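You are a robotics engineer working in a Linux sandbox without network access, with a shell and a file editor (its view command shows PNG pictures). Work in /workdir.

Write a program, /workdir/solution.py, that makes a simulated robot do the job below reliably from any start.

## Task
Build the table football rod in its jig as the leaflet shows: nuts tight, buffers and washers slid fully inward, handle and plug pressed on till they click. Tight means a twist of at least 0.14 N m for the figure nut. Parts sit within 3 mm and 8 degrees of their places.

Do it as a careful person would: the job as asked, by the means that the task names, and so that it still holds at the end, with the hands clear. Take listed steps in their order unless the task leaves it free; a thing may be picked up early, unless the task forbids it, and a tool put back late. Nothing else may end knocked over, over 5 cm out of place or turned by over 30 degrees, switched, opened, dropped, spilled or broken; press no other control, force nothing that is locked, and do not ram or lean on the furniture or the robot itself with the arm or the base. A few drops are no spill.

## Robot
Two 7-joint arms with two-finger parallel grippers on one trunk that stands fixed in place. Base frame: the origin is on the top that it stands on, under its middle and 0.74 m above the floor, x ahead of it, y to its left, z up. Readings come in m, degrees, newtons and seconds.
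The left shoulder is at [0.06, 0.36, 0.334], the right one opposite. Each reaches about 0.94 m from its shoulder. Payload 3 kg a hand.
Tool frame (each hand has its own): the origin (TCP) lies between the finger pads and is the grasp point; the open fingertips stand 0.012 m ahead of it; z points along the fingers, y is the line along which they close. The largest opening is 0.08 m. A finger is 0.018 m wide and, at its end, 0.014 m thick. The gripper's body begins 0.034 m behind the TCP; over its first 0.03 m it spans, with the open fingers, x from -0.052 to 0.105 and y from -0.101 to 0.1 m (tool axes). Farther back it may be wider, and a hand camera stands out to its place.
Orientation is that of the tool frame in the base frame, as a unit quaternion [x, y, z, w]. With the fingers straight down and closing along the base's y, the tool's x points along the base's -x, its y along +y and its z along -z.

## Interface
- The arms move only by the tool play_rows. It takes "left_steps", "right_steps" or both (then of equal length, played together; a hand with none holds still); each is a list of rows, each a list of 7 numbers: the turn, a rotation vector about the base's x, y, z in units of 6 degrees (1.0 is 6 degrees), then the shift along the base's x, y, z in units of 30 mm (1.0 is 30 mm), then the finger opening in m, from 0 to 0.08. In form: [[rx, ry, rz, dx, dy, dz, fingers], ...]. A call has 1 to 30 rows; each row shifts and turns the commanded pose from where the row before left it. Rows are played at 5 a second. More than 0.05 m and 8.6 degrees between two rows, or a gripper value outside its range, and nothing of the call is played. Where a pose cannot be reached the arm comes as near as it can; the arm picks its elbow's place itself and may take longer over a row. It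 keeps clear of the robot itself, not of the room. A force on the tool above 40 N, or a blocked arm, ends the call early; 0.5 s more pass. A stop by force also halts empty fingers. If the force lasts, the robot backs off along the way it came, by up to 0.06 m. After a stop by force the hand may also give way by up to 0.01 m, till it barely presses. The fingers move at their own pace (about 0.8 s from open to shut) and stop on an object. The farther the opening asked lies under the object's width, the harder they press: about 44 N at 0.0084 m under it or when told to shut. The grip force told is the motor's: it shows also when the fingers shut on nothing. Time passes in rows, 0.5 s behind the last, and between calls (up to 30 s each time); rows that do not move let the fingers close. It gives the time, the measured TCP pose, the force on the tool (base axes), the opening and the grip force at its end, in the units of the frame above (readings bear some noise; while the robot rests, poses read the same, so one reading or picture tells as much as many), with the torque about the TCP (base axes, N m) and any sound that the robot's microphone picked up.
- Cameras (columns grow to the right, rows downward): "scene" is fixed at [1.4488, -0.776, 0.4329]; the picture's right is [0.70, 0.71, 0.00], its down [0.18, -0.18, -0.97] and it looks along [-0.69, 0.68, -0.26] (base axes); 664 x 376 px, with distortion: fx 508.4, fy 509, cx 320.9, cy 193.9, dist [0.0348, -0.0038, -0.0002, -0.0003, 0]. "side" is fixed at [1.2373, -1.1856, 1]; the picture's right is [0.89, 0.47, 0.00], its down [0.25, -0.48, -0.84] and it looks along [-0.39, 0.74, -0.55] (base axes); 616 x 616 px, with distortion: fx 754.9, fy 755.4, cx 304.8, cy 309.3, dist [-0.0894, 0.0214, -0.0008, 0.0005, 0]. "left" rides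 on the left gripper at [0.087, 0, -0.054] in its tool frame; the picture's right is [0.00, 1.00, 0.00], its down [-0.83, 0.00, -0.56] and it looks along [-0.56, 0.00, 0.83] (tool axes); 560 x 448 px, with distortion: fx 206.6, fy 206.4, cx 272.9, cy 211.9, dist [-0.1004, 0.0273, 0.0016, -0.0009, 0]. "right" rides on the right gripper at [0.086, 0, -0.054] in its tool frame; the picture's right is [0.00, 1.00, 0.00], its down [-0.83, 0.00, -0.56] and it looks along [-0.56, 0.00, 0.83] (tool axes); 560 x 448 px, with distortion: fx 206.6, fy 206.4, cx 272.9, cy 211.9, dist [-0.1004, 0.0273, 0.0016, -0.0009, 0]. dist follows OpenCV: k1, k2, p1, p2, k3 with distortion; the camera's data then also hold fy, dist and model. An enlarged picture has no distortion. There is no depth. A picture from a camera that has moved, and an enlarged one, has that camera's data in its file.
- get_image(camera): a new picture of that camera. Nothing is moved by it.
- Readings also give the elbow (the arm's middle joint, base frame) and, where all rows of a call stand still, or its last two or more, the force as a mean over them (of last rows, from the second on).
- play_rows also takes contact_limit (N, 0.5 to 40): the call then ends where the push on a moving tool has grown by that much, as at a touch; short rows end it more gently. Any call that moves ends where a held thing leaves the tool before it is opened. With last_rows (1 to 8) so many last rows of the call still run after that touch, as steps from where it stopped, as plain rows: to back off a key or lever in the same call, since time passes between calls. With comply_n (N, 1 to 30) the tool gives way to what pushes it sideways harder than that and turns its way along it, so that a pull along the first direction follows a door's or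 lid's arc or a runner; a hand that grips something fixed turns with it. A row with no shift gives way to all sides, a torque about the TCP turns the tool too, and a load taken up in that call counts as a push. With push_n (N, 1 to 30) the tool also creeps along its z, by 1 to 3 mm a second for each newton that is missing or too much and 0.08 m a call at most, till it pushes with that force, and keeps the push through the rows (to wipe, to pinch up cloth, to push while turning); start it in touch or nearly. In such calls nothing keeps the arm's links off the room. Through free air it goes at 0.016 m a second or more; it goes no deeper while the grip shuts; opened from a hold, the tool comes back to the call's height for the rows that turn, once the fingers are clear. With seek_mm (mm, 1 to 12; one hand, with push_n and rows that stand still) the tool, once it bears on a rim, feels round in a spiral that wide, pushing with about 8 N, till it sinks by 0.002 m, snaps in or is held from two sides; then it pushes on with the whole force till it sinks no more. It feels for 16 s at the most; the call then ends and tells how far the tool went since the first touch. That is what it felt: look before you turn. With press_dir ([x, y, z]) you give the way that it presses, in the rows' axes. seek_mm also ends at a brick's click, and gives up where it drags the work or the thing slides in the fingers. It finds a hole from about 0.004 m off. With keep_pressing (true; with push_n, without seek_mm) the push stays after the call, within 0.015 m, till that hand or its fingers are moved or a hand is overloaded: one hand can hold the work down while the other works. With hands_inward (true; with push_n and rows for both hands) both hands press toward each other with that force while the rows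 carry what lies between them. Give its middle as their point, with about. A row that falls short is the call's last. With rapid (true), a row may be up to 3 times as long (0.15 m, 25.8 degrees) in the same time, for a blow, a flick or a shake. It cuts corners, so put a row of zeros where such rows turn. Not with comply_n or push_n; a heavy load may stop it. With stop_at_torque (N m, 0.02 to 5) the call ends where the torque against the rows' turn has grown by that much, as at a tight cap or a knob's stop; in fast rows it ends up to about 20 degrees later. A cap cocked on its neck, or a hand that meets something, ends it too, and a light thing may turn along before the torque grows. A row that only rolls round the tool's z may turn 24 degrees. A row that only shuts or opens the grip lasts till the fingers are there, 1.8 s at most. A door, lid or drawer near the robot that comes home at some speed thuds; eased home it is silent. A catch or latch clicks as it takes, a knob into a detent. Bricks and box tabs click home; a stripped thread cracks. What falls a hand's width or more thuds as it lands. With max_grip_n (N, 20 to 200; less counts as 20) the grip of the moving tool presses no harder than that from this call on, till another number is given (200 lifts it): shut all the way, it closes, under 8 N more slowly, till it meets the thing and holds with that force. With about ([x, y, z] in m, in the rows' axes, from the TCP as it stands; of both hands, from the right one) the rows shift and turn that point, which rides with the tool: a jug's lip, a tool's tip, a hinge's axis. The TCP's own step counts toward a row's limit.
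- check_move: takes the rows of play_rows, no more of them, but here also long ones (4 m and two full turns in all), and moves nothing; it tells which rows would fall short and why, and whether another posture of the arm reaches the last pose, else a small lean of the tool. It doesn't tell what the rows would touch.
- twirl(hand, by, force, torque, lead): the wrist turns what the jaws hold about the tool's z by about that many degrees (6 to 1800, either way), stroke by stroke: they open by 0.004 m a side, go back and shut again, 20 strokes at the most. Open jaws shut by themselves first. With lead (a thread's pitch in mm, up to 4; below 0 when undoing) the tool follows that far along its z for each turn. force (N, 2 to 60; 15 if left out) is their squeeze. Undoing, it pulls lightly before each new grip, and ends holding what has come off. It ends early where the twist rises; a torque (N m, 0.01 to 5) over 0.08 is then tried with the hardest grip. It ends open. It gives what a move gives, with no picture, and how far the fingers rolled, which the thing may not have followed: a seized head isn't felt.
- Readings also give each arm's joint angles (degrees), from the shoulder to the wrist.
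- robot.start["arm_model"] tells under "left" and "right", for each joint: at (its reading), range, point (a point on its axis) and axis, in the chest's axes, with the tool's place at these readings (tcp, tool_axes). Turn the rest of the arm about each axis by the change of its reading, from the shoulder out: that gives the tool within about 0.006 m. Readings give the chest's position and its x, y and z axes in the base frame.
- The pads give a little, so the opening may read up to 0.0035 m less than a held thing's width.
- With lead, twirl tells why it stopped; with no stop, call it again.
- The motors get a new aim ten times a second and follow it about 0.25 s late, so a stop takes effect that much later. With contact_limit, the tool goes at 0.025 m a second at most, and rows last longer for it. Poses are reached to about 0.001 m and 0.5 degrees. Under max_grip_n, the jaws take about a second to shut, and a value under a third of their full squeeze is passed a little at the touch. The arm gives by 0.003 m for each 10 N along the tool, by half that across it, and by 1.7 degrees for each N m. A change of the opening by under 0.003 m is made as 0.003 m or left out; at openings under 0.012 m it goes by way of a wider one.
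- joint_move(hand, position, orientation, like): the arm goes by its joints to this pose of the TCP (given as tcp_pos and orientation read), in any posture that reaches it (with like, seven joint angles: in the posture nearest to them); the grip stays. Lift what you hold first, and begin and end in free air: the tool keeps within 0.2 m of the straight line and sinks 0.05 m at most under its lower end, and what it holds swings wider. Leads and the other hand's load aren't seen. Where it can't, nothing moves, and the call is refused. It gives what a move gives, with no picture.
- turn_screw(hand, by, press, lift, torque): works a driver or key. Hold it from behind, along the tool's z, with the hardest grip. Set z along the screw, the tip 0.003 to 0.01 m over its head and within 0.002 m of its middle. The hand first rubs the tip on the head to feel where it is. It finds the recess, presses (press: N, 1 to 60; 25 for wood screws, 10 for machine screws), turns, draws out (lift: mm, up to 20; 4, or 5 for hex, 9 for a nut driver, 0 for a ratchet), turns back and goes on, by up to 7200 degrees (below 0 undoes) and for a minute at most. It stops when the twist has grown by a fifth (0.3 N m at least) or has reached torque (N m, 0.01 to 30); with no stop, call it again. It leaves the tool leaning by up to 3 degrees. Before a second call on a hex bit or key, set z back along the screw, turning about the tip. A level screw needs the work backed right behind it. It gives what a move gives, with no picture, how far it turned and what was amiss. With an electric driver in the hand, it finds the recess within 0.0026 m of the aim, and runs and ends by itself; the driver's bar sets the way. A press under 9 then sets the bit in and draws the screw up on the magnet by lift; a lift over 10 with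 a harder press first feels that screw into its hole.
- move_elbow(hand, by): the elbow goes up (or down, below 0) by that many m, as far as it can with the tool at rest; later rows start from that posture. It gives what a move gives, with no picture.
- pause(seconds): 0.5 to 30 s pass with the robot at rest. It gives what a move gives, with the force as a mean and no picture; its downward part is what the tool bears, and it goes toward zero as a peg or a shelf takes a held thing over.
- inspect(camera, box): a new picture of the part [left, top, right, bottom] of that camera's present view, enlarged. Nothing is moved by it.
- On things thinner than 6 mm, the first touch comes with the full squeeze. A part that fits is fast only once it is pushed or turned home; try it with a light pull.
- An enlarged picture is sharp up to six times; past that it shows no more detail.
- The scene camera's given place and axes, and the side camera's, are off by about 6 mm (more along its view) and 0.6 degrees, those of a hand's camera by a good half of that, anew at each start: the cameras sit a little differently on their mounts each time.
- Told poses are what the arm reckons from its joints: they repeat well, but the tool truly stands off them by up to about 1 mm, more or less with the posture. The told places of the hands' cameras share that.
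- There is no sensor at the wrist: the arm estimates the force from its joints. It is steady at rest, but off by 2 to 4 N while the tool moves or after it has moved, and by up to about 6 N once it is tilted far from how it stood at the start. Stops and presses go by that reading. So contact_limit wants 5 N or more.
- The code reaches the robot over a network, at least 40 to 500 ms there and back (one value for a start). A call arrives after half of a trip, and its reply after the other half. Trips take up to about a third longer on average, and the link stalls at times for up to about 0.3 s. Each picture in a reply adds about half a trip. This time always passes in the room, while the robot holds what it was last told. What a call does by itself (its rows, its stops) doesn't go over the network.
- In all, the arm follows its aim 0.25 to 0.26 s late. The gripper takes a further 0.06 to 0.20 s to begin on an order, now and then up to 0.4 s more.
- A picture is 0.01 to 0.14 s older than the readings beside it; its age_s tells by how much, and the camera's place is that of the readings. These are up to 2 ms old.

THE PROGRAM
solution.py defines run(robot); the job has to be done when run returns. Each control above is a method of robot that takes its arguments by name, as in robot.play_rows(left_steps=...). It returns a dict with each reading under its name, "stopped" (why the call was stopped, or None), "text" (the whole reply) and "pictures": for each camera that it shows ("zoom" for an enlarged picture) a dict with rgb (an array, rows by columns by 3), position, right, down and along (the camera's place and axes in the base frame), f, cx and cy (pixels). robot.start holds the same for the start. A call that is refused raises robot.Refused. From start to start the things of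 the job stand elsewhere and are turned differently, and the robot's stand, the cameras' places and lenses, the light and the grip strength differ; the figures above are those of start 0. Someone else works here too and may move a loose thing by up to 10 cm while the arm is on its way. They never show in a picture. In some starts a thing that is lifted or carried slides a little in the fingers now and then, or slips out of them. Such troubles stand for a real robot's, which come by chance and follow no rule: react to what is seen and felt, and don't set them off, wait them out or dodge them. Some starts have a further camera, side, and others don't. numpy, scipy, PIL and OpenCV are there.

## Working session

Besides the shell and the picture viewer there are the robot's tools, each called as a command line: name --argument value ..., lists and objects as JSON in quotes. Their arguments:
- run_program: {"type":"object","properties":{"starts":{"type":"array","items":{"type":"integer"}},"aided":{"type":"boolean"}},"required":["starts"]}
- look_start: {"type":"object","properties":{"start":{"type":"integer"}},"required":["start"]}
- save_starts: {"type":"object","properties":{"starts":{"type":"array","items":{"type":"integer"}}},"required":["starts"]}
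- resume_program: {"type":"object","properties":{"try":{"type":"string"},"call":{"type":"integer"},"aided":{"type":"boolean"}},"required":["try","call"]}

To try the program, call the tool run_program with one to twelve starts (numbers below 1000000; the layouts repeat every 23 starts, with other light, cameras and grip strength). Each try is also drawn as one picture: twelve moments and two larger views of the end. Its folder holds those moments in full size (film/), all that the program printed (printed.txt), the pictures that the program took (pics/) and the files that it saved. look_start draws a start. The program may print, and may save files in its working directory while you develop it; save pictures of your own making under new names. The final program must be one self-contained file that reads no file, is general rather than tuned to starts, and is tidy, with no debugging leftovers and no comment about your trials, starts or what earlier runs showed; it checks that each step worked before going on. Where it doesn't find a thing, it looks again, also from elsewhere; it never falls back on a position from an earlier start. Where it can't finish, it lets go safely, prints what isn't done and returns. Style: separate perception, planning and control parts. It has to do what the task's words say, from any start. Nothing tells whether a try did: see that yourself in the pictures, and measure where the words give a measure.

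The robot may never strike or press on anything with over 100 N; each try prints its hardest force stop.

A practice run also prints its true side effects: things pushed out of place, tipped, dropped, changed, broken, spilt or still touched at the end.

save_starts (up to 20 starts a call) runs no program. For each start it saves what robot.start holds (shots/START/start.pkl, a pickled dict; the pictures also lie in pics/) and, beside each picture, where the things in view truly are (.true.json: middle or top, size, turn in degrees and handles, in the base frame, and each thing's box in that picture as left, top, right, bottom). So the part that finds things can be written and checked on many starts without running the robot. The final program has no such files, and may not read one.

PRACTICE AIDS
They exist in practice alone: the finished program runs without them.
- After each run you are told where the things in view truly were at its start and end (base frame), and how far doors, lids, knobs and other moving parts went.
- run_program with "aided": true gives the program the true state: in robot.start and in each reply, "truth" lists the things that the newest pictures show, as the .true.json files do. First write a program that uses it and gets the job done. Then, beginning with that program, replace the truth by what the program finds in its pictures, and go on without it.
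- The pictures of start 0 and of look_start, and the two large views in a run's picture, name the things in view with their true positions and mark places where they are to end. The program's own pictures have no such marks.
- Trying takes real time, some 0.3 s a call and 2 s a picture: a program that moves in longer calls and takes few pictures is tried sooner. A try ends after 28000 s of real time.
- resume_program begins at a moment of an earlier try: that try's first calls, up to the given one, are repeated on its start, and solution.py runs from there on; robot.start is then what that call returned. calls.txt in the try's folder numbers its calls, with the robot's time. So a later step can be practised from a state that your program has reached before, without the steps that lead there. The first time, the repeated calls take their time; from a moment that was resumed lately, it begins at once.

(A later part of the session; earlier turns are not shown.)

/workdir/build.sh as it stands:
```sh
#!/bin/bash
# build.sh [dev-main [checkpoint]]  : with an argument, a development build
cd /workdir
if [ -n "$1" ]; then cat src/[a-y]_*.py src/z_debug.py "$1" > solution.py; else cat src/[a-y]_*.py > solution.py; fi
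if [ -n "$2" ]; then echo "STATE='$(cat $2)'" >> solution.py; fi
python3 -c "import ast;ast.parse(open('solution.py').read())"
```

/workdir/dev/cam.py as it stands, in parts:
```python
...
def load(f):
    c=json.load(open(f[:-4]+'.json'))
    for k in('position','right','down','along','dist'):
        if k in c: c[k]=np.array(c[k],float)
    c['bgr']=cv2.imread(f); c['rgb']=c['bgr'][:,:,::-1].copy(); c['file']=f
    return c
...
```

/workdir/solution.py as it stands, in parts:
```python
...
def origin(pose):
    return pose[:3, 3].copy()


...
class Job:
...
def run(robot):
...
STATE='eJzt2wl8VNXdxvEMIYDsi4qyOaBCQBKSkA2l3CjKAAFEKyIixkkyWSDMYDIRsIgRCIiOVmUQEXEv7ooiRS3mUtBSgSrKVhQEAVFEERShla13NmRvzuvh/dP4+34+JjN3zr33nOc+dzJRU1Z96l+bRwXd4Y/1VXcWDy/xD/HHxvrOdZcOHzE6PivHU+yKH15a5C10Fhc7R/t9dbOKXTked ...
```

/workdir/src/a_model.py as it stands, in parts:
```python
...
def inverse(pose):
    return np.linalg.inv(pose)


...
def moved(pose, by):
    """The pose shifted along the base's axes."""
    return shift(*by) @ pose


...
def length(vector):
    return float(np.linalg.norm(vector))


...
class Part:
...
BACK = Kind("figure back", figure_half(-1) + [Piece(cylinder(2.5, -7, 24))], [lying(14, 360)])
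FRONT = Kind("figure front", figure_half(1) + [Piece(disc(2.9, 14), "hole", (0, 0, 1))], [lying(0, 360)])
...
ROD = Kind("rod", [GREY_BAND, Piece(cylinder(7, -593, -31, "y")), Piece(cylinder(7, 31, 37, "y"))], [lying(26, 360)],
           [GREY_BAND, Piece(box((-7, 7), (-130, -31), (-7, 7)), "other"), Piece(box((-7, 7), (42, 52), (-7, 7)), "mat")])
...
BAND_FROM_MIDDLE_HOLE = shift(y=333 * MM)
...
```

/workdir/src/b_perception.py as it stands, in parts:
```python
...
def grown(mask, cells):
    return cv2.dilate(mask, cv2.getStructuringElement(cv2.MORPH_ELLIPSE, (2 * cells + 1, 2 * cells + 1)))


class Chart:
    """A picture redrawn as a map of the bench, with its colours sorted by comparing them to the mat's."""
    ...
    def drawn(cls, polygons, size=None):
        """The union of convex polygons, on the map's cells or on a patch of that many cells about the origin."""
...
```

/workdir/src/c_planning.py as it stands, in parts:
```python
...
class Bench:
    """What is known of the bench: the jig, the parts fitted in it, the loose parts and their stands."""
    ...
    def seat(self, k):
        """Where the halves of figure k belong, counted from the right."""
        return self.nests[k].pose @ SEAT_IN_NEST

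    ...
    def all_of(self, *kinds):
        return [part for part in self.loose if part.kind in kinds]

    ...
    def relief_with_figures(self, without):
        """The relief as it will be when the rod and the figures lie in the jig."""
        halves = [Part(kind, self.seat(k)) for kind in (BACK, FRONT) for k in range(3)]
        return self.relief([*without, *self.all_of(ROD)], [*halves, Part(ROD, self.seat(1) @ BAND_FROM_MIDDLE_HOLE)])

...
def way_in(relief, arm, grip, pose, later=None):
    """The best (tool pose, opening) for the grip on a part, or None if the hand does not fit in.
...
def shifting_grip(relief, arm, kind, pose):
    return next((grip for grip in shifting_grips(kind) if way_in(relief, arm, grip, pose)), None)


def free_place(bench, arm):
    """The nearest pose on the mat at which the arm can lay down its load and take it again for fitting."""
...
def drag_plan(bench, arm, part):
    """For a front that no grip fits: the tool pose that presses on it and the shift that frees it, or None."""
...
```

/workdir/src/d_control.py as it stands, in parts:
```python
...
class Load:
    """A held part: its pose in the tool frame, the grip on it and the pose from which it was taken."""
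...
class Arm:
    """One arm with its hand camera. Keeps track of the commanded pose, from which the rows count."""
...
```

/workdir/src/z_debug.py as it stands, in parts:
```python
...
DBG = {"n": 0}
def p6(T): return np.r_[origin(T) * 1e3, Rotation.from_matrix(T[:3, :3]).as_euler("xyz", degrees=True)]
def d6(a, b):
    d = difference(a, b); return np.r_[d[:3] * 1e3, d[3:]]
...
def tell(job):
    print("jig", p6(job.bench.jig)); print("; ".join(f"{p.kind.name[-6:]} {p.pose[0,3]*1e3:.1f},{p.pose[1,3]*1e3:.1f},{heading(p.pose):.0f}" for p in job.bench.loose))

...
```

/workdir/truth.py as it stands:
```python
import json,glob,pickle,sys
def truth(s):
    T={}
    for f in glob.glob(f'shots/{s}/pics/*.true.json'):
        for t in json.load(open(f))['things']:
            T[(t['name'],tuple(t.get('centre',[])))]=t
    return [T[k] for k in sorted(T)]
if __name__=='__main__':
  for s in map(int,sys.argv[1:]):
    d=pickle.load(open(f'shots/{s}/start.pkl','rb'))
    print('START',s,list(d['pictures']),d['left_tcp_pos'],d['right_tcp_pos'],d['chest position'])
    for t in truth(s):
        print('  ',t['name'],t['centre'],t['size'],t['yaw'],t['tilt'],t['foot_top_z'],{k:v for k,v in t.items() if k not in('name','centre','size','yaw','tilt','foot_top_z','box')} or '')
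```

```bash
cd /workdir && cat src/e_task.py | tail -n +331; cat src/z_debug.py; ls dev; cat dev/lay.py; cat dev/views.py; cat dev/lib.py
```

```text
            try:
                step()
                return True
            except (Trouble, self.robot.Refused) as trouble:
                print(f"{name}: {trouble}")
                with contextlib.suppress(Trouble, self.robot.Refused):
                    self.recover()
        return False

    def do(self):
        steps = self.steps()
        while steps and self.attempt(*steps[0]):
            steps.pop(0)
        with contextlib.suppress(Trouble, self.robot.Refused):
            self.lift_hands()
            for arm in self.arms:
                self.park(arm)
        print("Not done: " + ", ".join(name for name, _ in steps) if steps else "The rod is built.")

    # ---- figures and rod ----

    def make_way(self):
        """Moves aside the fronts that could not be gripped any more once the rod and the figures lie in the jig."""
        bench = self.bench
        for _ in range(10):
            relief = bench.relief_with_figures(bench.all_of(FRONT, BACK))
            hindered = [part for part in bench.all_of(FRONT) if not way_in(
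                relief, self.arm_at(part.pose), FITTING_GRIPS[FRONT], part.pose, bench.seat(1))]
            if not hindered:
                return
            self.set_aside(hindered)

    def check_seated(self, arm, kind, seat):
        pose = self.measure(arm, kind, seat, UNSEATED)
        if length(origin(pose) - origin(seat)) > 2 * MM or length(difference(pose, seat)[3:]) > 5:
            raise Trouble(f"the {kind.name} does not sit in its place")

    def fit_back(self, k):
        bench = self.bench
        if k == 2:
            self.make_way()
        arm = self.fetch(BACK, bench.seat(k))
        self.look_down(arm, tool_yaw(bench.seat(k) @ inverse(arm.load.pose)), origin(bench.seat(k)))
        seat = self.measure(arm, NEST, bench.nests[k].pose, IN_JIG) @ SEAT_IN_NEST
        self.insert(arm, raised(seat, 7 * MM), DOWN, 7.5 * MM, 1.2 * MM)
        self.leave(arm, BACK, seat)
        self.check_seated(arm, BACK, seat)

    def fit_front(self, k):
        bench = self.bench
        arm = self.fetch(FRONT, bench.seat(k))
        self.look_down(arm, tool_yaw(bench.seat(k) @ inverse(arm.load.pose)), origin(bench.seat(k)))
        seat = self.measure(arm, BACK, bench.seat(k), IN_JIG, covers=[Part(ROD_PIECE, bench.seat(k))])
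        self.insert(arm, raised(seat, STUD_TIP), DOWN, 7 * MM, 0.8 * MM)
        arm.feel(self.tool_for(arm, raised(seat, -0.5 * MM)), 2 * MM, TOUCH)
        self.leave(arm, FRONT, seat)
        self.check_seated(arm, FRONT, seat)

    def see_hole(self, arm, guess):
        mouth = cross_hole(arm.close_up(apply(guess, box((-14, 14), (-14, 14), (6, 7)))), guess)
        if mouth is None:
            raise Trouble("a hole of the rod does not show")
        return mouth

    def take_rod(self):
        """Grips the rod with both hands, each so that its camera looks down on an outer hole."""
        bench, grip = self.bench, FITTING_GRIPS[ROD]
        part = self.loose_parts(ROD)[0]
        rod = levelled(part.pose @ inverse(BAND_FROM_MIDDLE_HOLE))

        def tools(height):
            return {arm: [tool_down(apply(rod, (0, arm.side * (NEST_PITCH + 76 * MM), 3 * MM + height)),
                                    heading(rod) + 90 * arm.side)] for arm in self.arms}

        for arm, (tool,) in tools(40 * MM).items():
            arm.opening = 30 * MM
            arm.travel(at_height(tool, 0.16), 0.16)
        move(tools(40 * MM))
        mouths = [self.see_hole(arm, rod @ shift(y=arm.side * NEST_PITCH)) for arm in self.arms]
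        if abs(length(mouths[1] - mouths[0]) - 2 * NEST_PITCH) > 3 * MM:
            raise Trouble("the rod's holes do not show where they belong")
        rod = at_height(through(*mouths), rod[2, 3])
        move(tools(25 * MM), NEAR, settle=0)
        if play(rows_along(tools(0), 3 * MM, 2), contact_limit=TOUCH + 2):
            raise Trouble("the fingers met something on the way to the rod")
        for arm in self.arms:
            arm.opening = grip.width - grip.squeeze
        play({arm: arm.still_rows(3) for arm in self.arms})
        if not all(arm.holds(grip) for arm in self.arms):
            raise Trouble("the fingers missed the rod")
        bench.loose.remove(part)
        for arm in self.arms:
            arm.load = Load(ROD, inverse(arm.pose) @ rod, grip, rod)
        move(tools(20 * MM), NEAR, settle=0)

    def look_at_rod(self):
        """Renews the held rod's pose from the places of the two holes; returns it."""
        if not all(arm.holds(arm.load.grip) for arm in self.arms):
            raise Trouble("the rod has slipped out of the fingers")
        known = self.right.pose @ self.right.load.pose
        rod = through(*(apply(arm.pose, (0, 0, 3 * MM)) for arm in self.arms))
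        offset = apply(inverse(rod), origin(known))[1]
        rod = rod @ shift(y=offset) @ turn(y=rotation_vector(inverse(rod) @ known)[1])
        holes = [rod @ shift(y=arm.side * NEST_PITCH) for arm in self.arms]
        misses = [apply(inverse(hole), self.see_hole(arm, hole)) for arm, hole in zip(self.arms, holes)]
        aside = np.mean(misses, axis=0)[0]
        roll = rotation_vector(inverse(through(*map(origin, holes))) @ rod)[1] + np.degrees(np.arctan(aside / (6.8 * MM)))
        rod = through(*(apply(hole, (x - aside, y, 0)) for hole, (x, y, _) in zip(holes, misses))) @ turn(y=roll)
        for arm in self.arms:
            arm.load.pose = inverse(arm.pose) @ rod
        return rod

    def fit_rod(self):
        bench = self.bench

        def holding(rod):
            return {arm: [rod @ inverse(arm.load.pose)] for arm in self.arms}

        self.make_way()
        self.take_rod()
        seat, hover = bench.seat(1), STUD_TIP + 12 * MM
        move(holding(at_height(self.right.load.taken, seat[2, 3] + hover + 6 * MM)), 2 * NEAR, settle=0)
        move(holding(raised(seat, hover + 6 * MM)), 2 * NEAR)
        for aside in search_pattern(DOWN, 0.7 * MM):
            for _ in range(4):
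                rod = self.look_at_rod()
                seat = through(*(origin(self.measure(arm, BACK, bench.seat(1 + arm.side), IN_JIG, covers=[
                    Part(ROD_PIECE, rod @ shift(y=arm.side * NEST_PITCH))])) for arm in self.arms))
                miss = difference(rod, moved(raised(seat, hover), aside))
                if length(miss[:2]) < 0.5 * MM and abs(miss[2]) < 2 * MM and abs(miss[4]) < 2 and abs(miss[5]) < 0.15:
                    break
                move(holding(moved(raised(seat, hover), aside)), NEAR)
            if not play(rows_along(holding(moved(raised(seat, 20 * MM), aside)), CREEP, 2), contact_limit=TOUCH + 1):
                play(rows_along(holding(raised(seat, -0.5 * MM)), 2 * MM, 2), contact_limit=TOUCH + 1)
                if all((arm.pose @ arm.load.pose)[2, 3] < seat[2, 3] + 2.5 * MM for arm in self.arms):
                    self.let_rod_go()
                    bench.fitted.append(Part(ROD, seat @ BAND_FROM_MIDDLE_HOLE))
                    return
            move(holding(moved(raised(seat, hover), aside)), 2 * MM)
        raise Trouble("the rod does not go over the studs")

    # ---- nuts ----

    def put_nut_on(self, k):
        bench = self.bench
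        arm = self.fetch(NUT, bench.seat(k), keyed=False)
        yaw = -90 * arm.side
        self.look_down(arm, yaw, origin(bench.seat(k)))
        seat = self.measure(arm, FRONT, bench.seat(k), IN_JIG)
        entry = shift(*origin(seat)) @ shift(z=STUD_TIP) @ turn(z=heading(arm.pose @ arm.load.pose))
        self.insert(arm, entry, DOWN, 4.7 * MM, 0.8 * MM)
        bench.fitted.append(Part(NUT, raised(seat, HALF_THICKNESS)))
        arm.let_go(arm.load.grip.width)

    def tighten(self, k):
        """Turns the nut down till it sits on the figure and the twist has reached the torque twice in a row."""
        bench, grip = self.bench, FITTING_GRIPS[NUT]
        seat = shift(*origin(bench.seat(k))) @ shift(z=HALF_THICKNESS)
        arm = self.use(min(self.arms, key=lambda arm: length(origin(arm.aim) - origin(seat))))
        nut, tight, slips = raised(seat, 4 * MM), 0, 0
        if length(origin(arm.aim) - origin(nut)) > 25 * MM:
            arm.opening = grip.width + 12 * MM
            arm.travel(tool_down(origin(nut) + (0, 0, 25 * MM), -90 * arm.side), bench.clear_height)
        for _ in range(10):
            nut = self.measure(arm, NUT, nut, ON_STUD)
            left = nut[2, 3] - seat[2, 3]
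            if tight >= 2 and left < 0.7 * MM:
                arm.move(raised(arm.aim, 30 * MM), pace=2 * NEAR)
                return
            arm.move(tool_down(origin(nut) + (0, 0, 15.5 * MM), tool_yaw(arm.aim)), pace=2 * MM)
            reached = arm.twirl(360 * max(left, 0) / THREAD_PITCH + 240, NUT_TORQUES[slips >= 2])
            tight, slips = tight + 1 if reached else 0, slips + (not reached and left < 0.4 * MM)
        raise Trouble("the nut does not get tight")

    # ---- what goes on the rod's ends ----

    def rod_end(self, arm):
        """The pose of the rod's end on the arm's side, with y outward."""
        bench, side = self.bench, arm.side
        figure = origin(self.locate(arm, FRONT, bench.seat(1 + side)))
        end = bench.outward(side, ROD_ENDS[side])
        if side < 0:
            return moved(end, figure - origin(bench.seat(0)))
        band = origin(self.locate(arm, ROD, bench.seat(1) @ BAND_FROM_MIDDLE_HOLE))
        return moved(through(figure, band), (figure - band) / 2) @ shift(y=ROD_ENDS[side] - NEST_PITCH)

    def put_ring_on(self, kind, side):
        arm, seat = self.arm_at(shift(y=side)), self.bench.ring_seat(kind, side)
        end = self.rod_end(arm)
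        self.fetch(kind, end, arm, keyed=False)
        if arm.load.pose[0, 1] < 0:
            arm.load.pose, arm.load.taken = (pose @ turn(z=180) for pose in (arm.load.pose, arm.load.taken))
        self.insert(arm, end @ shift(y=HALF_LENGTHS[kind]), -end[:3, 1], 8 * MM, 1.2 * MM)
        stand_off = max(0, FINGER_EDGE + 2 * MM - HALF_LENGTHS[kind] - arm.load.pose[0, 3])
        goal = end @ shift(y=apply(inverse(end), origin(seat))[1] + stand_off)
        arm.feel(self.tool_for(arm, goal), NEAR, TOUCH + 2)
        self.leave(arm, kind, arm.pose @ arm.load.pose)

    def slide_in(self, kind, side):
        """Pushes a ring inward, with the fingers astride the rod, till it is seen at its seat."""
        arm, seat = self.arm_at(shift(y=side)), self.bench.ring_seat(kind, side)
        ring = next(part for part in self.bench.fitted if part.kind is kind and side * part.pose[1, 3] > 0)
        for pushes in range(4):
            guess = seat @ shift(y=apply(inverse(seat), origin(ring.pose))[1], z=-0.6 * MM)
            self.look_down(arm, -90 * side, origin(guess))
            ring.pose = self.measure(arm, kind, guess, ON_ROD, 8 * MM, [Part(ROD_PIECE, guess)])
            across, short, _ = apply(inverse(seat), origin(ring.pose))
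            if short < (1.0 + 0.5 * pushes) * MM:
                return
            self.get_behind(arm, seat @ shift(across, short + HALF_LENGTHS[kind]), 18 * MM)
            arm.feel(moved(arm.aim, -(short + 5.7 * MM) * seat[:3, 1]), 2 * MM, TOUCH)
            arm.move(moved(arm.aim, 4 * MM * seat[:3, 1]), pace=2 * MM, settle=0)
            arm.move(raised(arm.aim, 30 * MM), pace=NEAR, settle=0)
            ring.pose = seat
        raise Trouble(f"the {kind.name} does not slide fully in")

    def put_handle_on(self):
        arm = self.left
        end = self.rod_end(arm)
        entry, way = end @ shift(y=HALF_LENGTHS[HANDLE]), -end[:3, 1]
        self.fetch(HANDLE, entry, arm)
        self.insert(arm, entry, way, 8 * MM, 1.2 * MM)
        arm.feel(self.tool_for(arm, moved(entry, (HANDLE_BORE - 2 * MM) * way)), 2 * MM, TOUCH + 2)
        self.press_in_grip(arm, way)

    def put_plug_in(self):
        arm = self.left
        handle = next(part for part in self.bench.fitted if part.kind is HANDLE)
        handle.pose = self.locate(arm, HANDLE, handle.pose)
        entry, way = handle.pose @ shift(y=HALF_LENGTHS[HANDLE] + SPIGOT), -handle.pose[:3, 1]
        self.fetch(PLUG, entry, arm)
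        self.insert(arm, entry, way, 6 * MM, 1.2 * MM)
        self.press_in_grip(arm, way)

    def press_in_grip(self, arm, way):
        """Presses the held part home, as hard as a grip can be trusted to, and lets go of it."""
        arm.press(way, 16 * MM, 16)
        pose = arm.pose @ arm.load.pose
        self.leave(arm, arm.load.kind, self.bench.outward(1, apply(inverse(self.bench.seat(1)), origin(pose))[1]))

    def press_home(self, kind):
        """Unless the part has clicked in the grip, pushes on its end with the shut fingers till it does."""
        arm = self.left
        part = next(part for part in self.bench.fitted if part.kind is kind)
        if not arm.clicked:
            part.pose = self.locate(arm, kind, part.pose)
            self.get_behind(arm, part.pose @ shift(y=kind.points[:, 1].max()), 0.0)
            arm.feel(moved(arm.aim, -4 * MM * part.pose[:3, 1]), CREEP, TOUCH)
            clicked = arm.press(-part.pose[:3, 1], 26 * MM, 32)
            arm.move(moved(arm.aim, 6 * MM * part.pose[:3, 1]), pace=2 * MM)
            arm.move(raised(arm.aim, 35 * MM), pace=2 * NEAR)
            if not clicked:
                raise Trouble(f"the {kind.name} has not clicked")


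def run(robot):
    Job(robot).do()


# ---- development only ----
import pickle, time, traceback
np.set_printoptions(suppress=True, precision=2, linewidth=200)
DBG = {"n": 0}
def p6(T): return np.r_[origin(T) * 1e3, Rotation.from_matrix(T[:3, :3]).as_euler("xyz", degrees=True)]
def d6(a, b):
    d = difference(a, b); return np.r_[d[:3] * 1e3, d[3:]]
def save_view(v, tag):
    DBG["n"] += 1
    ok, png = cv2.imencode(".png", v.rgb)
    pickle.dump(dict(png=png, f=v.focal[0], fy=v.focal[1], cx=v.middle[0], cy=v.middle[1], dist=v.dist, tool=v.tool, mount=v.mount, gap=v.gap), open(f"v{DBG['n']:03d}_{tag}.pkl", "wb"))
def load_view(f):
    d = pickle.load(open(f, "rb")); d["rgb"] = cv2.imdecode(d["png"], 1); return View(d, d["tool"], d["mount"], d["gap"])
def overlay(v, shape, to_camera):
    im = v.rgb[:, :, ::-1].copy()
    for h in v.hand_outlines(): cv2.polylines(im, [np.round(np.clip(h, -3000, 3000)).astype(np.int32)], True, (255, 200, 0), 1)
    for cue, P, N in outline(v, shape, to_camera):
        q = v.pixels(apply(to_camera, P)); o, ok = find_edges(v.cue(cue), q, N, 3)
        for a, g in zip(q, ok & (abs(o) < 1.5)): cv2.circle(im, tuple(np.round(a * 16).astype(int)), 14, (0, 255, 0) if g else (255, 0, 255), -1, cv2.LINE_AA, 4)
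    return cv2.resize(im, (560, 448))
_align = align
def align(views, shape, place, spread, search, *a):
    x, shares = _align(views, shape, place, spread, search, *a)
    DBG["share"] = shares
    if DBG.get("draw", True):
        T = [overlay(v, shape, place(x, k)) for k, v in enumerate(views)]
        DBG["f"] = DBG.get("f", 0) + 1
        cv2.putText(T[0], f"fit{DBG['f']} " + " ".join(f"{s:.2f}" for s in shares), (4, 30), 0, .6, (0, 255, 255), 2)
        if len(T) > 3:
            T += [T[0] * 0] * (-len(T) % 3); im = np.vstack([np.hstack(T[i:i + 3]) for i in range(0, len(T), 3)])
        else: im = np.hstack(T)
        cv2.imwrite(f"fit{DBG['f']:03d}.jpg", im)
    DBG["x"] = x
    return x, shares
_pic, _close = Arm.picture, Arm.close_up
def _p(self):
    v = _pic(self); save_view(v, self.name + "_full"); return v
def _c(self, *a, **k):
    v = _close(self, *a, **k); save_view(v, self.name + "_zoom"); return v
Arm.picture, Arm.close_up = _p, _c
def show(arm, tag=""):
    r = arm.readings; h = arm.name
    print(tag, h, "t", r["t"], origin(arm.pose) * 1e3, "err", d6(arm.pose, arm.aim), "F", arm.force, "T", r[h + "_ft_torque"], "gap", arm.gap, r[h + "_finger_force"], "STOP" if r["stopped"] else "")
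import base64, zlib
def checkpoint(job, tag):
    b = job.bench; P = lambda L: [(p.kind.name, p.pose) for p in L]
    st = dict(arms=[(a.aim, a.doubt, a.opening, a.mount, {k: v for k, v in a.lens.items() if k != "rgb"}, a.lens["rgb"].shape) for a in job.arms], readings={k: v for k, v in job.left.readings.items() if k not in ("pictures", "truth", "arm_model")},
              jig=b.jig, loose=P(b.loose), fitted=P(b.fitted), on_mat=b.on_mat, wood=b.wood, n=CALLS["n"], dbg=dict(DBG))
    open(f"ck_{tag}.txt", "w").write(base64.b64encode(zlib.compress(pickle.dumps(st))).decode()); print("CHECKPOINT", tag, "call", CALLS["n"], "t", job.left.readings["t"])
CALLS = {"n": 0}
class Counting:
    def __init__(self, robot): self._r = robot; self.start = robot.start; self.Refused = robot.Refused
    def __getattr__(self, k):
        f = getattr(self._r, k)
        def g(*a, **kw):
            CALLS["n"] += 1; r = f(*a, **kw)
            if k not in ("get_image", "inspect"):
                extra = [l for l in r["text"].split("\n") if l.strip() and not l.startswith(("left_", "right_", "left joints", "right joints", "chest", "t:"))]
                if extra and DBG.get("say", True): print(f"   [{CALLS['n']} {k} t={r.get('t')}]", " | ".join(extra).replace("the commanded pose now lies on the row's line, as far along as the tool got", "").replace("the force on the tool changed by as much as was asked", "touch")[:300])
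            return r
        return g
def make_job(robot):
    robot = Counting(robot)
    if "STATE" not in globals(): return Job(robot)
    st = pickle.loads(zlib.decompress(base64.b64decode(STATE))); K = {k.name: k for k in globals().values() if isinstance(k, Kind)}
    robot.start = dict(st["readings"], pictures={n: dict(a[4], rgb=np.zeros(a[5], np.uint8)) for n, a in zip(("right", "left"), st["arms"])})
    job = Job(robot)
    for a, s in zip(job.arms, st["arms"]): a.aim, a.doubt, a.opening, a.mount = s[:4]
    job.bench = b = Bench(st["jig"]); b.loose, b.fitted = ([Part(K[n], p) for n, p in st[k]] for k in ("loose", "fitted")); b.on_mat, b.wood = st["on_mat"], st["wood"]
    CALLS["n"] = st["n"]
    return job
def tell(job):
    print("jig", p6(job.bench.jig)); print("; ".join(f"{p.kind.name[-6:]} {p.pose[0,3]*1e3:.1f},{p.pose[1,3]*1e3:.1f},{heading(p.pose):.0f}" for p in job.bench.loose))

_rec = recognised
def recognised(view, seen, mat):
    DBG["draw"] = False; p = _rec(view, seen, mat); DBG["draw"] = True
    q = p or seen; sh = fit_pose([view], q.kind.shape, q.pose, [1e-4] * 3 + [.01] * 3, 0)[1]
    if p is None or sh < .7: print("  candidate", seen.kind.name, p6(seen.pose)[:2], "->", p and p.kind.name, round(sh, 2), "fit", DBG["f"])
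    return p
b1.py
b2.py
b3.py
b4.py
b5.py
base.py
cam.py
col.py
det.py
e1.py
e2.py
e3.py
e4.py
e5.py
e6.py
e7.py
e8.py
fit.py
h.py
h2.py
hole.py
lay.pkl
lay.py
lib.py
t1.py
t10.py
t11.py
t12.py
t2.py
t3.py
t4.py
t5.py
t6.py
t7.py
t8.py
t9.py
views.py
w.py
from lib import *
import json
ims=[]
def draw(im,P,c,t=1):
    q=hull((P[:,:2]-[.32,.05])*900)[1][:,::-1]; cv2.polylines(im,[np.round(q).astype(np.int32)],True,c,t,cv2.LINE_AA)
LAY={}
for s in range(23):
    im=np.zeros((350,400,3),np.uint8); F=[]
    for t in truth(s):
        if t['name']=='figure front':
            T=shift(*t['centre'][:2],.009)@turn(z=t['yaw']-90)@shift(-.0175); F.append(T)
            for p in FRONT.shape[:5]: draw(im,apply(T,p.points),(0,0,255))
            for sd in(1,-1): draw(im,apply(T,box((7.5,25.5),(sd*19,sd*33),(0,1))),(0,255,0))
    LAY[s]=F
    for B,c in((box((354,368),(-250,380),(0,1)),(200,200,200)),(box((343,379),(270,290),(0,1)),(0,150,200)),(box((400,525),(-190,180),(0,1)),(120,120,120)),(box((448,462),(-265,365),(0,1)),(90,60,0)),(box((635,667),(380,480),(0,1)),(255,0,0)),(box((565,592),(368,382),(0,1)),(255,255,255)),(box((568,595),(434,456),(0,1)),(255,0,0)),(box((582,610),(70,92),(0,1)),(0,0,255)),(box((650,670),(100,120),(0,1)),(0,255,255))): draw(im,B,c)
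    cv2.putText(im,str(s),(5,20),0,.6,(255,255,255)); ims.append(cv2.resize(im,(256,224),interpolation=cv2.INTER_AREA))
    print(s,len(F),end='; ')
pickle.dump(LAY,open('/workdir/dev/lay.pkl','wb'))
ims+=[ims[0]*0]
cv2.imwrite('/workdir/m.png',np.vstack([np.hstack(ims[i:i+6]) for i in range(0,24,6)]))
# views.py run cols width names... : montage of saved views / fits into m.png
import sys; sys.path.insert(0,'/workdir/dev')
from lib import *
R=glob.glob(f'/workdir/runs/{sys.argv[1]}*')[0]; cols,w=int(sys.argv[2]),int(sys.argv[3]); h=w*4//5; ims=[]
for n in sys.argv[4:]:
    f=sorted(glob.glob(f'{R}/{n}*'))[0]
    im=load_view(f).rgb[:,:,::-1] if f.endswith('pkl') else cv2.imread(f)
    im=cv2.resize(im,(w,h),interpolation=cv2.INTER_AREA if im.shape[1]>w else cv2.INTER_CUBIC); cv2.putText(im,n,(4,h-6),0,.45,(0,255,255),1); ims.append(im)
ims+=[ims[0]*0]*(-len(ims)%cols)
cv2.imwrite('/workdir/m.png',np.vstack([np.hstack(ims[i:i+cols]) for i in range(0,len(ims),cols)]))
import glob,sys,os
sys.path.insert(0,'/workdir')
_src=''.join(open(f).read() for f in sorted(glob.glob('/workdir/src/[a-y]_*.py')))+open('/workdir/src/z_debug.py').read()
exec(compile(_src,'/tmp/all.py','exec')); open('/tmp/all.py','w').write(_src)
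from truth import truth
def start_view(s,name):
    d=pickle.load(open(f'/workdir/shots/{s}/start.pkl','rb'))
    class Rb: start=d
    a=Arm(Rb,name,dict(d)); return View(d['pictures'][name],a.pose,a.mount,a.gap)
```

View /workdir/start0/pics/000_side.png

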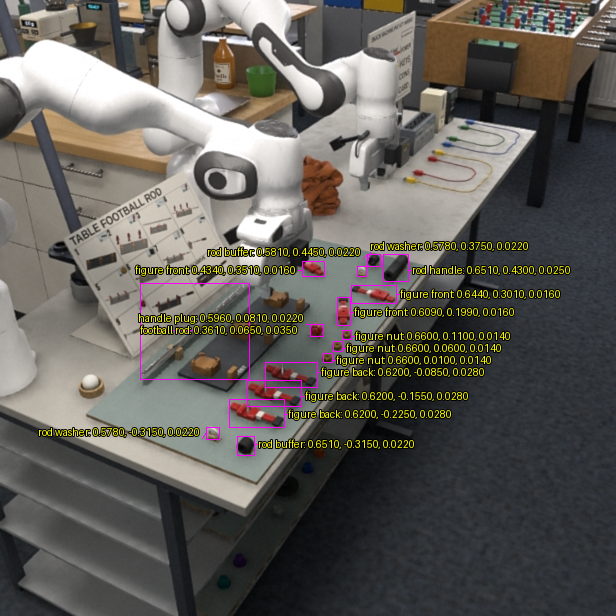

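```bash
cd /workdir && cat dev/t12.py; ls runs | tail -40; grep -h -i "heard" -r runs/*/printed.txt | head; tail -30 runs/032_start2/printed.txt | cut -c1-400
```

```text
def run(robot):
    j=make_job(robot); b=j.bench; arm=j.left
    held=shift(z=.00385)@turn(z=90)@turn(x=180); t=arm.aim.copy()
    for d in (1,2,3,4,5,7):
        st=arm.play(rows_along({arm:[moved(t,(0,-d*MM,0))]},MM,3)[arm]); print(d,end=''); show(arm)
        if st or 'click' in arm.readings['text']: break
    arm.move(moved(arm.pose,(0,.0005,0)),pace=MM); show(arm)
    print('held',p6(j.in_hand(arm,HANDLE,held))); H=arm.pose@held
    arm.set_fingers(44*MM); arm.move(raised(arm.aim,.05),pace=2*NEAR)
    H=j.measure(arm,HANDLE,H,(MM,3*MM,.3*MM,.3,.1,.5)); print('handle',p6(H))
    b.fitted.append(Part(HANDLE,H)); checkpoint(j,'handledone')
    part=b.all_of(PLUG)[0]; print('plug',p6(part.pose))
    held=j.take(arm,part,Grip((0,7,5),27*MM,True),H); print('held',p6(held)); show(arm)
    seat=shift(*origin(H))@shift(y=.0501)
    tool=seat@shift(y=.018)@inverse(held)
    arm.travel(tool,b.clear_height,CARRY)
    held=j.in_hand(arm,PLUG,held); print('held',p6(held))
    tool=seat@shift(y=.018)@inverse(held); print(p6(tool)); arm.move(tool,pace=NEAR); arm.picture()
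    checkpoint(j,'plug')
    for d in (11,14,16,18,19.5,21,22.5,24,25.5,27):
        st=arm.feel(moved(tool,(0,-d*MM,0)),MM,7 if d<12 else 30); print(d,end=''); show(arm)
        if st or 'click' in arm.readings['text']: break
    print('held',p6(j.in_hand(arm,PLUG,held))); arm.picture()
    checkpoint(j,'plugon')
003_start0
004_start1
005_start0
006_start0
007_start0
008_start0
009_start0
010_start0
011_start0
012_start0
013_start0
014_start2
015_start2
016_start2
017_start2
018_start2
019_start2
020_start2
021_start2
022_start2
023_start2
024_start2
025_start2
026_start2
027_start2
028_start2
029_start2
030_start2
031_start2
032_start2
   [278 play_rows t=678.4] heard: snap
1 left t 674.7 [455.1 354.4  58.1] err [ 0.05  4.16 -0.31  0.36  0.32  0.28] F [0.8 9.5 0.5] T [0.18, 0.2, 0.11] gap 0.031 25.3 
2 left t 676.6 [455.4 354.3  58. ] err [ 0.35  5.06 -0.41  0.36  0.32  0.28] F [ 0.1 11.5  0.9] T [0.17, 0.22, 0.06] gap 0.031 25.7 
   [278 play_rows t=678.4] heard: snap
3 left t 678.4 [455.3 353.2  58.2] err [ 0.25  4.96 -0.21  0.28 -0.08  0.12] F [ 0.9 10.3  1. ] T [0.24, 0.25, 0.1] gap 0.031 25.2 
4 left t 680.2 [455.3 353.2  58.3] err [ 0.25  5.96 -0.11  0.28 -0.08  0.12] F [ 0.9 12.5  0.8] T [0.23, 0.22, 0.06] gap 0.031 25.5 
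5 left t 682.1 [455.4 352.7  58.3] err [ 0.35  6.46 -0.11  0.28 -0.08  0.12] F [ 0.8 15.3  0.8] T [0.2, 0.2, 0.07] gap 0.031 24.9 
7 left t 684.2 [455.2 350.7  58.8] err [ 0.15  6.46  0.39  0.28 -0.08  0.12] F [ 0.7 15.8  0.4] T [0.13, 0.15, 0.08] gap 0.031 24.8 
 left t 687.3 [455.2 351.   58.6] err [ 0.04 -0.2  -0.18 -0.   -0.   -0.  ] F [ 0.3 -3.   1.2] T [0.08, 0.08, 0.12] gap 0.031 25.4 
held [   2.24   -0.04    3.9  -179.5     0.     90.18]
handle [455.45 353.27  54.64   0.01  -0.08  -0.04]
CHECKPOINT handledone call 286 t 692.6
plug [595.76  79.55  22.67  -2.65  -0.27   0.57]
held [ -7.21   0.03   4.68 177.46   0.4   89.99]
 left t 705.8 [595.5  87.   42.6] err [-0.25  0.1   0.28 -0.16  0.   -0.23] F [ 0.2 -2.1 -1. ] T [-0.02, -0.08, 0.14] gap 0.0255 24.6 
held [ -6.9   -0.02   4.19 177.36   0.38  89.93]
[ 455.51  428.07   59.14 -179.61   -2.64   89.93]
CHECKPOINT plug call 296 t 714.0
11 left t 718.1 [455.3 417.   59. ] err [-0.23 -0.04 -0.1   0.03 -0.14  0.05] F [-1.  -2.8  2.1] T [0.13, -0.03, 0.03] gap 0.0255 24.2 
14 left t 720.0 [455.8 414.3  58.9] err [ 0.27  0.26 -0.2   0.03 -0.14  0.05] F [-0.6 -1.5  1. ] T [-0.06, 0.05, 0.01] gap 0.0255 24.3 
16 left t 721.6 [455.6 412.5  59.3] err [ 0.07  0.46  0.2   0.03 -0.14  0.05] F [-1.  -2.1  1.5] T [0.11, -0.02, 0.02] gap 0.0255 24.7 
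18 left t 723.2 [455.9 412.4  59.3] err [ 0.37  2.36  0.2   0.11 -0.23  0.05] F [-1.5  3.5  1.2] T [0.07, 0.01, -0.05] gap 0.0255 24.4 
19.5 left t 724.9 [455.7 412.2  59.3] err [ 0.17  3.66  0.2   0.19 -0.15  0.22] F [-0.7  9.2  0.7] T [0.05, -0.02, -0.06] gap 0.0255 24.1 
21 left t 726.5 [455.9 412.1  59.3] err [ 0.37  5.06  0.2   0.19 -0.15  0.22] F [-1.5 11.1  0.9] T [0.04, 0.01, -0.09] gap 0.0255 24.5 
22.5 left t 728.2 [456.  412.   59.3] err [ 0.47  6.46  0.2   0.19 -0.15  0.22] F [-1.5 15.   0.8] T [0.03, 0.0, -0.12] gap 0.0255 23.9 
24 left t 729.8 [456.  411.6  59.2] err [ 0.47  7.56  0.1   0.27 -0.23  0.21] F [-1.6 18.9  0.8] T [0.02, 0.0, -0.15] gap 0.0255 24.0 
25.5 left t 731.4 [455.9 411.5  59.4] err [ 0.37  8.96  0.3   0.27 -0.23  0.38] F [-1.5 22.4  1. ] T [0.06, 0.0, -0.18] gap 0.0255 24.0 
27 left t 733.1 [455.8 411.3  59.6] err [ 0.27 10.26  0.5   0.27 -0.23  0.38] F [-1.3 26.2  0.8] T [0.05, -0.02, -0.24] gap 0.0255 24.1 
held [ -6.82  -0.03   4.11 177.04   0.38  89.94]
CHECKPOINT plugon call 308 t 733.1
```

```bash
cd /workdir && python3 - <<'E'
s=open('src/z_debug.py').read()
a=s.index('import base64, zlib'); b=s.index('def tell(job)')
new='''import base64, zlib, copy
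KINDS = {k.name: k for k in list(globals().values()) if isinstance(k, Kind)}
import io
class _P(pickle.Pickler):
    def persistent_id(self, o):
        if isinstance(o, Kind): return ("kind", o.name)
        if isinstance(o, Counting): return ("robot", 0)
        if o is Job or o is Arm or o is Bench or o is Part or o is Load or o is Grip: return ("cls", o.__name__)
        return None
    def reducer_override(self, o):
        if type(o).__name__ in ("Job", "Arm", "Bench", "Part", "Load", "Grip"): return (type(o), (), None) if False else NotImplemented
        return NotImplemented
def _flat(o, memo):
    if isinstance(o, Kind): return ("@kind", o.name)
    if isinstance(o, Counting): return ("@robot",)
    if type(o).__name__ in ("Job", "Arm", "Bench", "Part", "Load", "Grip"):
        if id(o) in memo: return ("@ref", id(o))
        memo[id(o)] = 1
        return ("@obj", type(o).__name__, id(o), {k: _flat(v, memo) for k, v in vars(o).items() if k not in ("readings", "lens")})
    if isinstance(o, list): return ("@list", [_flat(v, memo) for v in o])
    if isinstance(o, dict): return ("@dict", [(_flat(k, memo), _flat(v, memo)) for k, v in o.items()])
    if isinstance(o, tuple): return ("@tuple", [_flat(v, memo) for v in o])
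    return o
def _unflat(o, memo, robot):
    if not isinstance(o, tuple): return o
    U = lambda v: _unflat(v, memo, robot)
    if o[0] == "@kind": return KINDS[o[1]]
    if o[0] == "@robot": return robot
    if o[0] == "@ref": return memo[o[1]]
    if o[0] == "@list": return [U(v) for v in o[1]]
    if o[0] == "@tuple": return tuple(U(v) for v in o[1])
    if o[0] == "@dict": return {U(k): U(v) for k, v in o[1]}
    x = memo[o[2]] = object.__new__(globals()[o[1]])
    for k, v in o[3].items(): setattr(x, k, U(v))
    return x
def checkpoint(job, tag, quiet=False):
    st = dict(job=_flat(job, {}), lens=[({k: v for k, v in a.lens.items() if k != "rgb"}, a.lens["rgb"].shape) for a in job.arms],
              readings={k: v for k, v in job.left.readings.items() if k not in ("pictures", "truth", "arm_model")}, n=CALLS["n"], step=tag, dbg={k: DBG.get(k, 0) for k in "nf"})
    open(f"ck_{CALLS['n']}.txt", "w").write(base64.b64encode(zlib.compress(pickle.dumps(st))).decode())
    print(f"== {tag} (call {CALLS['n']} t {job.left.readings['t']} v{DBG['n']} fit{DBG.get('f', 0)})")
CALLS = {"n": 0}
class Counting:
    def __init__(self, robot): self._r = robot; self.start = robot.start; self.Refused = robot.Refused
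    def __getattr__(self, k):
        f = getattr(self._r, k)
        def g(*a, **kw):
            CALLS["n"] += 1; r = f(*a, **kw)
            if k not in ("get_image", "inspect") or "heard" in r["text"]:
                extra = [l for l in r["text"].split("\\n") if l.strip() and not l.startswith(("left_", "right_", "left joints", "right joints", "chest", "t:"))]
                if extra and DBG.get("say", True): print(f"   [{CALLS['n']} {k} t={r.get('t')}]", " | ".join(extra).replace("the commanded pose now lies on the row's line, as far along as the tool got", "").replace("the force on the tool changed by as much as was asked", "touch")[:300])
                if "heard" in r["text"] and not DBG.get("hk"): DBG["hk"] = 1; print("   keys", {k: v for k, v in r.items() if "hear" in k or "sound" in k})
            return r
        return g
def make_job(robot):
    robot = Counting(robot)
    if "STATE" not in globals(): return Job(robot)
    st = pickle.loads(zlib.decompress(base64.b64decode(STATE)))
    job = _unflat(st["job"], {}, robot)
    for a, (lens, shape) in zip(job.arms, st["lens"]): a.lens, a.readings = dict(lens, rgb=np.zeros(shape, np.uint8)), st["readings"]
    CALLS["n"] = st["n"]; DBG["from"] = st["step"]; DBG.update(st["dbg"])
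    return job
_steps, _attempt = Job.steps, Job.attempt
def steps_(self):
    L = _steps(self); names = [s[0] for s in L]
    return L[names.index(DBG.get("from", names[0])):names.index(DBG["to"]) + 1 if "to" in DBG else None]
def attempt_(self, name, *a, **k):
    checkpoint(self, name); r = _attempt(self, name, *a, **k)
    if name == "finding the parts": tell(self)
    return r
Job.steps, Job.attempt = steps_, attempt_
def logged(cls, name, fmt):
    f = getattr(cls, name)
    def g(self, *a, **k):
        r = f(self, *a, **k); print("   " + fmt(self, r, *a)); return r
    setattr(cls, name, g)
logged(Worker, "measure", lambda j, r, arm, kind, guess, *a: f"measure {kind.name} {p6(r)} d {d6(r, guess)} share {min(DBG['share']):.2f} fit{DBG['f']}")
logged(Worker, "look_at_load", lambda j, r, arm: f"load {p6(r)} held {p6(arm.load.pose)} gap {arm.gap*1e3:.1f} F {arm.force} share {min(DBG['share']):.2f} fit{DBG['f']}")
logged(Job, "look_at_rod", lambda j, r: f"rod {p6(r)} v{DBG['n']}")
logged(Job, "rod_end", lambda j, r, arm: f"rod end {p6(r)}")
logged(Arm, "feel", lambda a, r, goal, *x: f"feel {a.name} at {origin(a.pose)*1e3} short {(origin(goal)-origin(a.pose))*1e3} F {a.force} {'STOP' if r else ''}")
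logged(Arm, "press", lambda a, r, *x: f"press at {origin(a.pose)*1e3} F {a.force} clicked {r}")
logged(Worker, "lay_down", lambda j, r, arm, place: f"laid down at {None if place is None else p6(place)}")
logged(Worker, "drag", lambda j, r, arm, part, tool, by: f"dragged by {by*1e3} to {p6(part.pose)}")
'''
a2=new.index('import io'); b2=new.index('def _flat'); new=new[:a2]+new[b2:]
s=s[:a]+new+s[b:]
open('src/z_debug.py','w').write(s)
open('dev/main.py','w').write('''def run(robot):
    make_job(robot).do()
''')
E
./build.sh dev/main.py && python3 -c "import solution" && python3 -m pyflakes solution.py 2>/dev/null | head; cat truth.py | head -30
```

```text
import json,glob,pickle,sys
def truth(s):
    T={}
    for f in glob.glob(f'shots/{s}/pics/*.true.json'):
        for t in json.load(open(f))['things']:
            T[(t['name'],tuple(t.get('centre',[])))]=t
    return [T[k] for k in sorted(T)]
if __name__=='__main__':
  for s in map(int,sys.argv[1:]):
    d=pickle.load(open(f'shots/{s}/start.pkl','rb'))
    print('START',s,list(d['pictures']),d['left_tcp_pos'],d['right_tcp_pos'],d['chest position'])
    for t in truth(s):
        print('  ',t['name'],t['centre'],t['size'],t['yaw'],t['tilt'],t['foot_top_z'],{k:v for k,v in t.items() if k not in('name','centre','size','yaw','tilt','foot_top_z','box')} or '')
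```

```bash
cd /workdir && cat > dev/p1.py <<'E'
from lib import *
import time
st=pickle.loads(zlib.decompress(base64.b64decode(open('/workdir/runs/016_start2/ck_survey.txt').read())))
LAY=pickle.load(open('/workdir/dev/lay.pkl','rb'))
class FA:
    def __init__(s,side): s.side=side; s.load=None
    yaw=Arm.yaw
L,R=FA(1),FA(-1)
def arm_at(*poses): return L if sum(p[1,3] for p in poses)>0 else R
ims=[]
for s in range(23):
    b=Bench(st['jig']); b.on_mat,b.wood=st['on_mat'],st['wood']
    b.loose=[Part(KINDS[n],p) for n,p in st['loose'] if n not in('figure front',)]+[Part(FRONT,T) for T in LAY[s]]
    backs=b.all_of(BACK)
    for k in (0,1): b.loose.remove(backs[k]); b.fitted.append(Part(BACK,b.seat(k)))
    b.rests|=grown(Chart.drawn(b.all_of(ROD)[0].outlines),12)>0
    out=[];t0=time.time()
    for _ in range(10):
        relief=b.relief_with_figures(b.all_of(FRONT,BACK))
        hind=[p for p in b.all_of(FRONT) if not way_in(relief,arm_at(p.pose),FITTING_GRIPS[FRONT],p.pose,b.seat(1))]
        if not hind: break
        done=False
        for p in hind:
            arm=arm_at(p.pose); g=shifting_grip(b.relief([p]),arm,p.kind,p.pose)
            if g:
                tool,_o=way_in(b.relief([p]),arm,g,p.pose); b.loose.remove(p); arm.load=Load(FRONT,inverse(tool)@p.pose,g,p.pose)
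                q=free_place(b,arm); out.append(f"move g{g.point[0]} {p6(p.pose)[[0,1,5]].round()}->{None if q is None else p6(q)[[0,1,5]].round()}"); b.loose.append(Part(FRONT,q if q is not None else p.pose)); done=True; break
        if done: continue
        for p in hind:
            plan=drag_plan(b,arm_at(p.pose),p)
            if plan: out.append(f"drag {p6(p.pose)[[0,1,5]].round()} by {(plan[1][:2]*1e3).round()}"); p.pose=moved(p.pose,plan[1]); done=True; break
        if not done: out.append('STUCK'); break
    # now fit the fronts
    b.loose=[p for p in b.loose if p.kind not in(ROD,BACK)]; b.fitted+=[Part(BACK,b.seat(2)),Part(ROD,b.seat(1)@BAND_FROM_MIDDLE_HOLE)]
    for k in range(3):
        for p in sorted(b.all_of(FRONT),key=lambda p:length(origin(p.pose)-origin(b.seat(k)))):
            a=arm_at(p.pose,b.seat(k)); w=way_in(b.relief([p]),a,FITTING_GRIPS[FRONT],p.pose,b.seat(k))
            if w: b.loose.remove(p); b.fitted.append(Part(FRONT,b.seat(k))); out.append(f"{'RL'[a.side>0]}{a.yaw(w[0]):.0f}>{a.yaw(b.seat(k)@inverse(p.pose)@w[0]):.0f}"); break
        else: out.append(f'NOFIT{k}')
    print(s,f"{time.time()-t0:.1f}s",'; '.join(out))
E
python3 dev/p1.py 2>&1 | cut -c1-330
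```

```text
0 0.3s move g1 [450. 344. 157.]->[496. 384.  90.]; move g1 [616. 183. 115.]->[616. 184.  45.]; L45>0; L-4>-180; L-90>-180
1 0.3s move g1 [472. 353.  11.]->[512. 360.  45.]; move g1 [ 568.  254. -176.]->[568. 256.   0.]; L0>0; L0>0; L-135>-180
2 0.4s move g1 [514. 305. -82.]->[520. 304.   0.]; drag [389. 312. -79.] by [12.  0.]; move g70 [401. 312. -79.]->[ 408.  408. -180.]; L-180>-180; L49>0; L0>-180
3 0.2s move g1 [ 460.  252. -157.]->[536. 264.   0.]; L-23>0; L-180>-180; L-177>0
4 0.3s move g1 [402. 226.  -7.]->[408. 408. 180.]; move g1 [ 445.  323. -163.]->[512. 360.  45.]; L-103>-180; L-135>-180; L0>-180
5 0.2s move g1 [522. 296. 105.]->[520. 296.  -0.]; R2>180; L-2>-180; L-180>-180
6 0.2s move g1 [462. 246.  64.]->[520. 264.   0.]; L0>0; L-180>-180; L-53>0
7 0.2s move g1 [451. 357.  94.]->[480. 400.   0.]; L-19>0; L43>0; L0>0
8 0.2s move g17.5 [443. 218.  14.]->[520. 272.   0.]; L0>0; L-180>-180; L-169>0
9 0.3s move g1 [446. 395. 176.]->[448. 416.  45.]; move g1 [513. 297. 142.]->[520. 296.  -0.]; L0>0; L-180>-180; L45>0
10 0.2s move g1 [ 467.  257. -149.]->[520. 264.   0.]; L-180>-180; L-178>0; L-84>0
11 0.3s move g70 [395. 310. -75.]->[408. 408. 180.]; move g1 [579. 226. 173.]->[576. 224.  -0.]; L0>0; L-177>0; L0>-180
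12 0.3s move g1 [445. 316. 103.]->[416. 400.  90.]; move g1 [510. 305.  70.]->[520. 320.   0.]; L-180>-180; L-173>0; L-90>-180
13 0.3s move g1 [ 443.  366. -127.]->[440. 416.  45.]; move g1 [613. 204. -83.]->[616. 208.  45.]; L45>0; L0>0; L45>0
14 0.4s move g1 [402. 323.  -6.]->[408. 408. 180.]; move g1 [ 501.  241. -173.]->[520. 304.   0.]; L69>0; L-180>-180; L0>-180
15 0.3s move g1 [432. 246. -17.]->[552. 240.   0.]; move g1 [496. 333. 125.]->[520. 336.   0.]; L-180>-180; L0>0; L-180>-180
16 0.2s move g1 [ 475.  288. -123.]->[512. 360.  45.]; L0>0; L-27>0; L-135>-180
17 0.2s move g1 [524. 385. -91.]->[528. 400. 180.]; L30>0; L-164>0; L0>-180
18 0.3s move g1 [460. 271. 158.]->[520. 296.   0.]; move g1 [452. 383.  13.]->[480. 400.  -0.]; L-95>-180; L-180>-180; L0>0
19 0.3s move g-31 [407. 251. 100.]->[416. 384.  90.]; move g1 [491. 305. -27.]->[520. 264.   0.]; L-180>-180; L-30>0; L-90>-180
20 0.2s move g1 [434. 309. 156.]->[416. 400.  90.]; L0>0; L-48>0; L-90>-180
21 0.2s move g1 [469. 256.  54.]->[520. 272.   0.]; L0>0; L-180>-180; L-176>0
22 0.3s move g1 [ 440.  352. -117.]->[480. 400.   0.]; move g1 [501. 265.  87.]->[520. 264.   0.]; L-180>-180; L-158>0; L0>0
```

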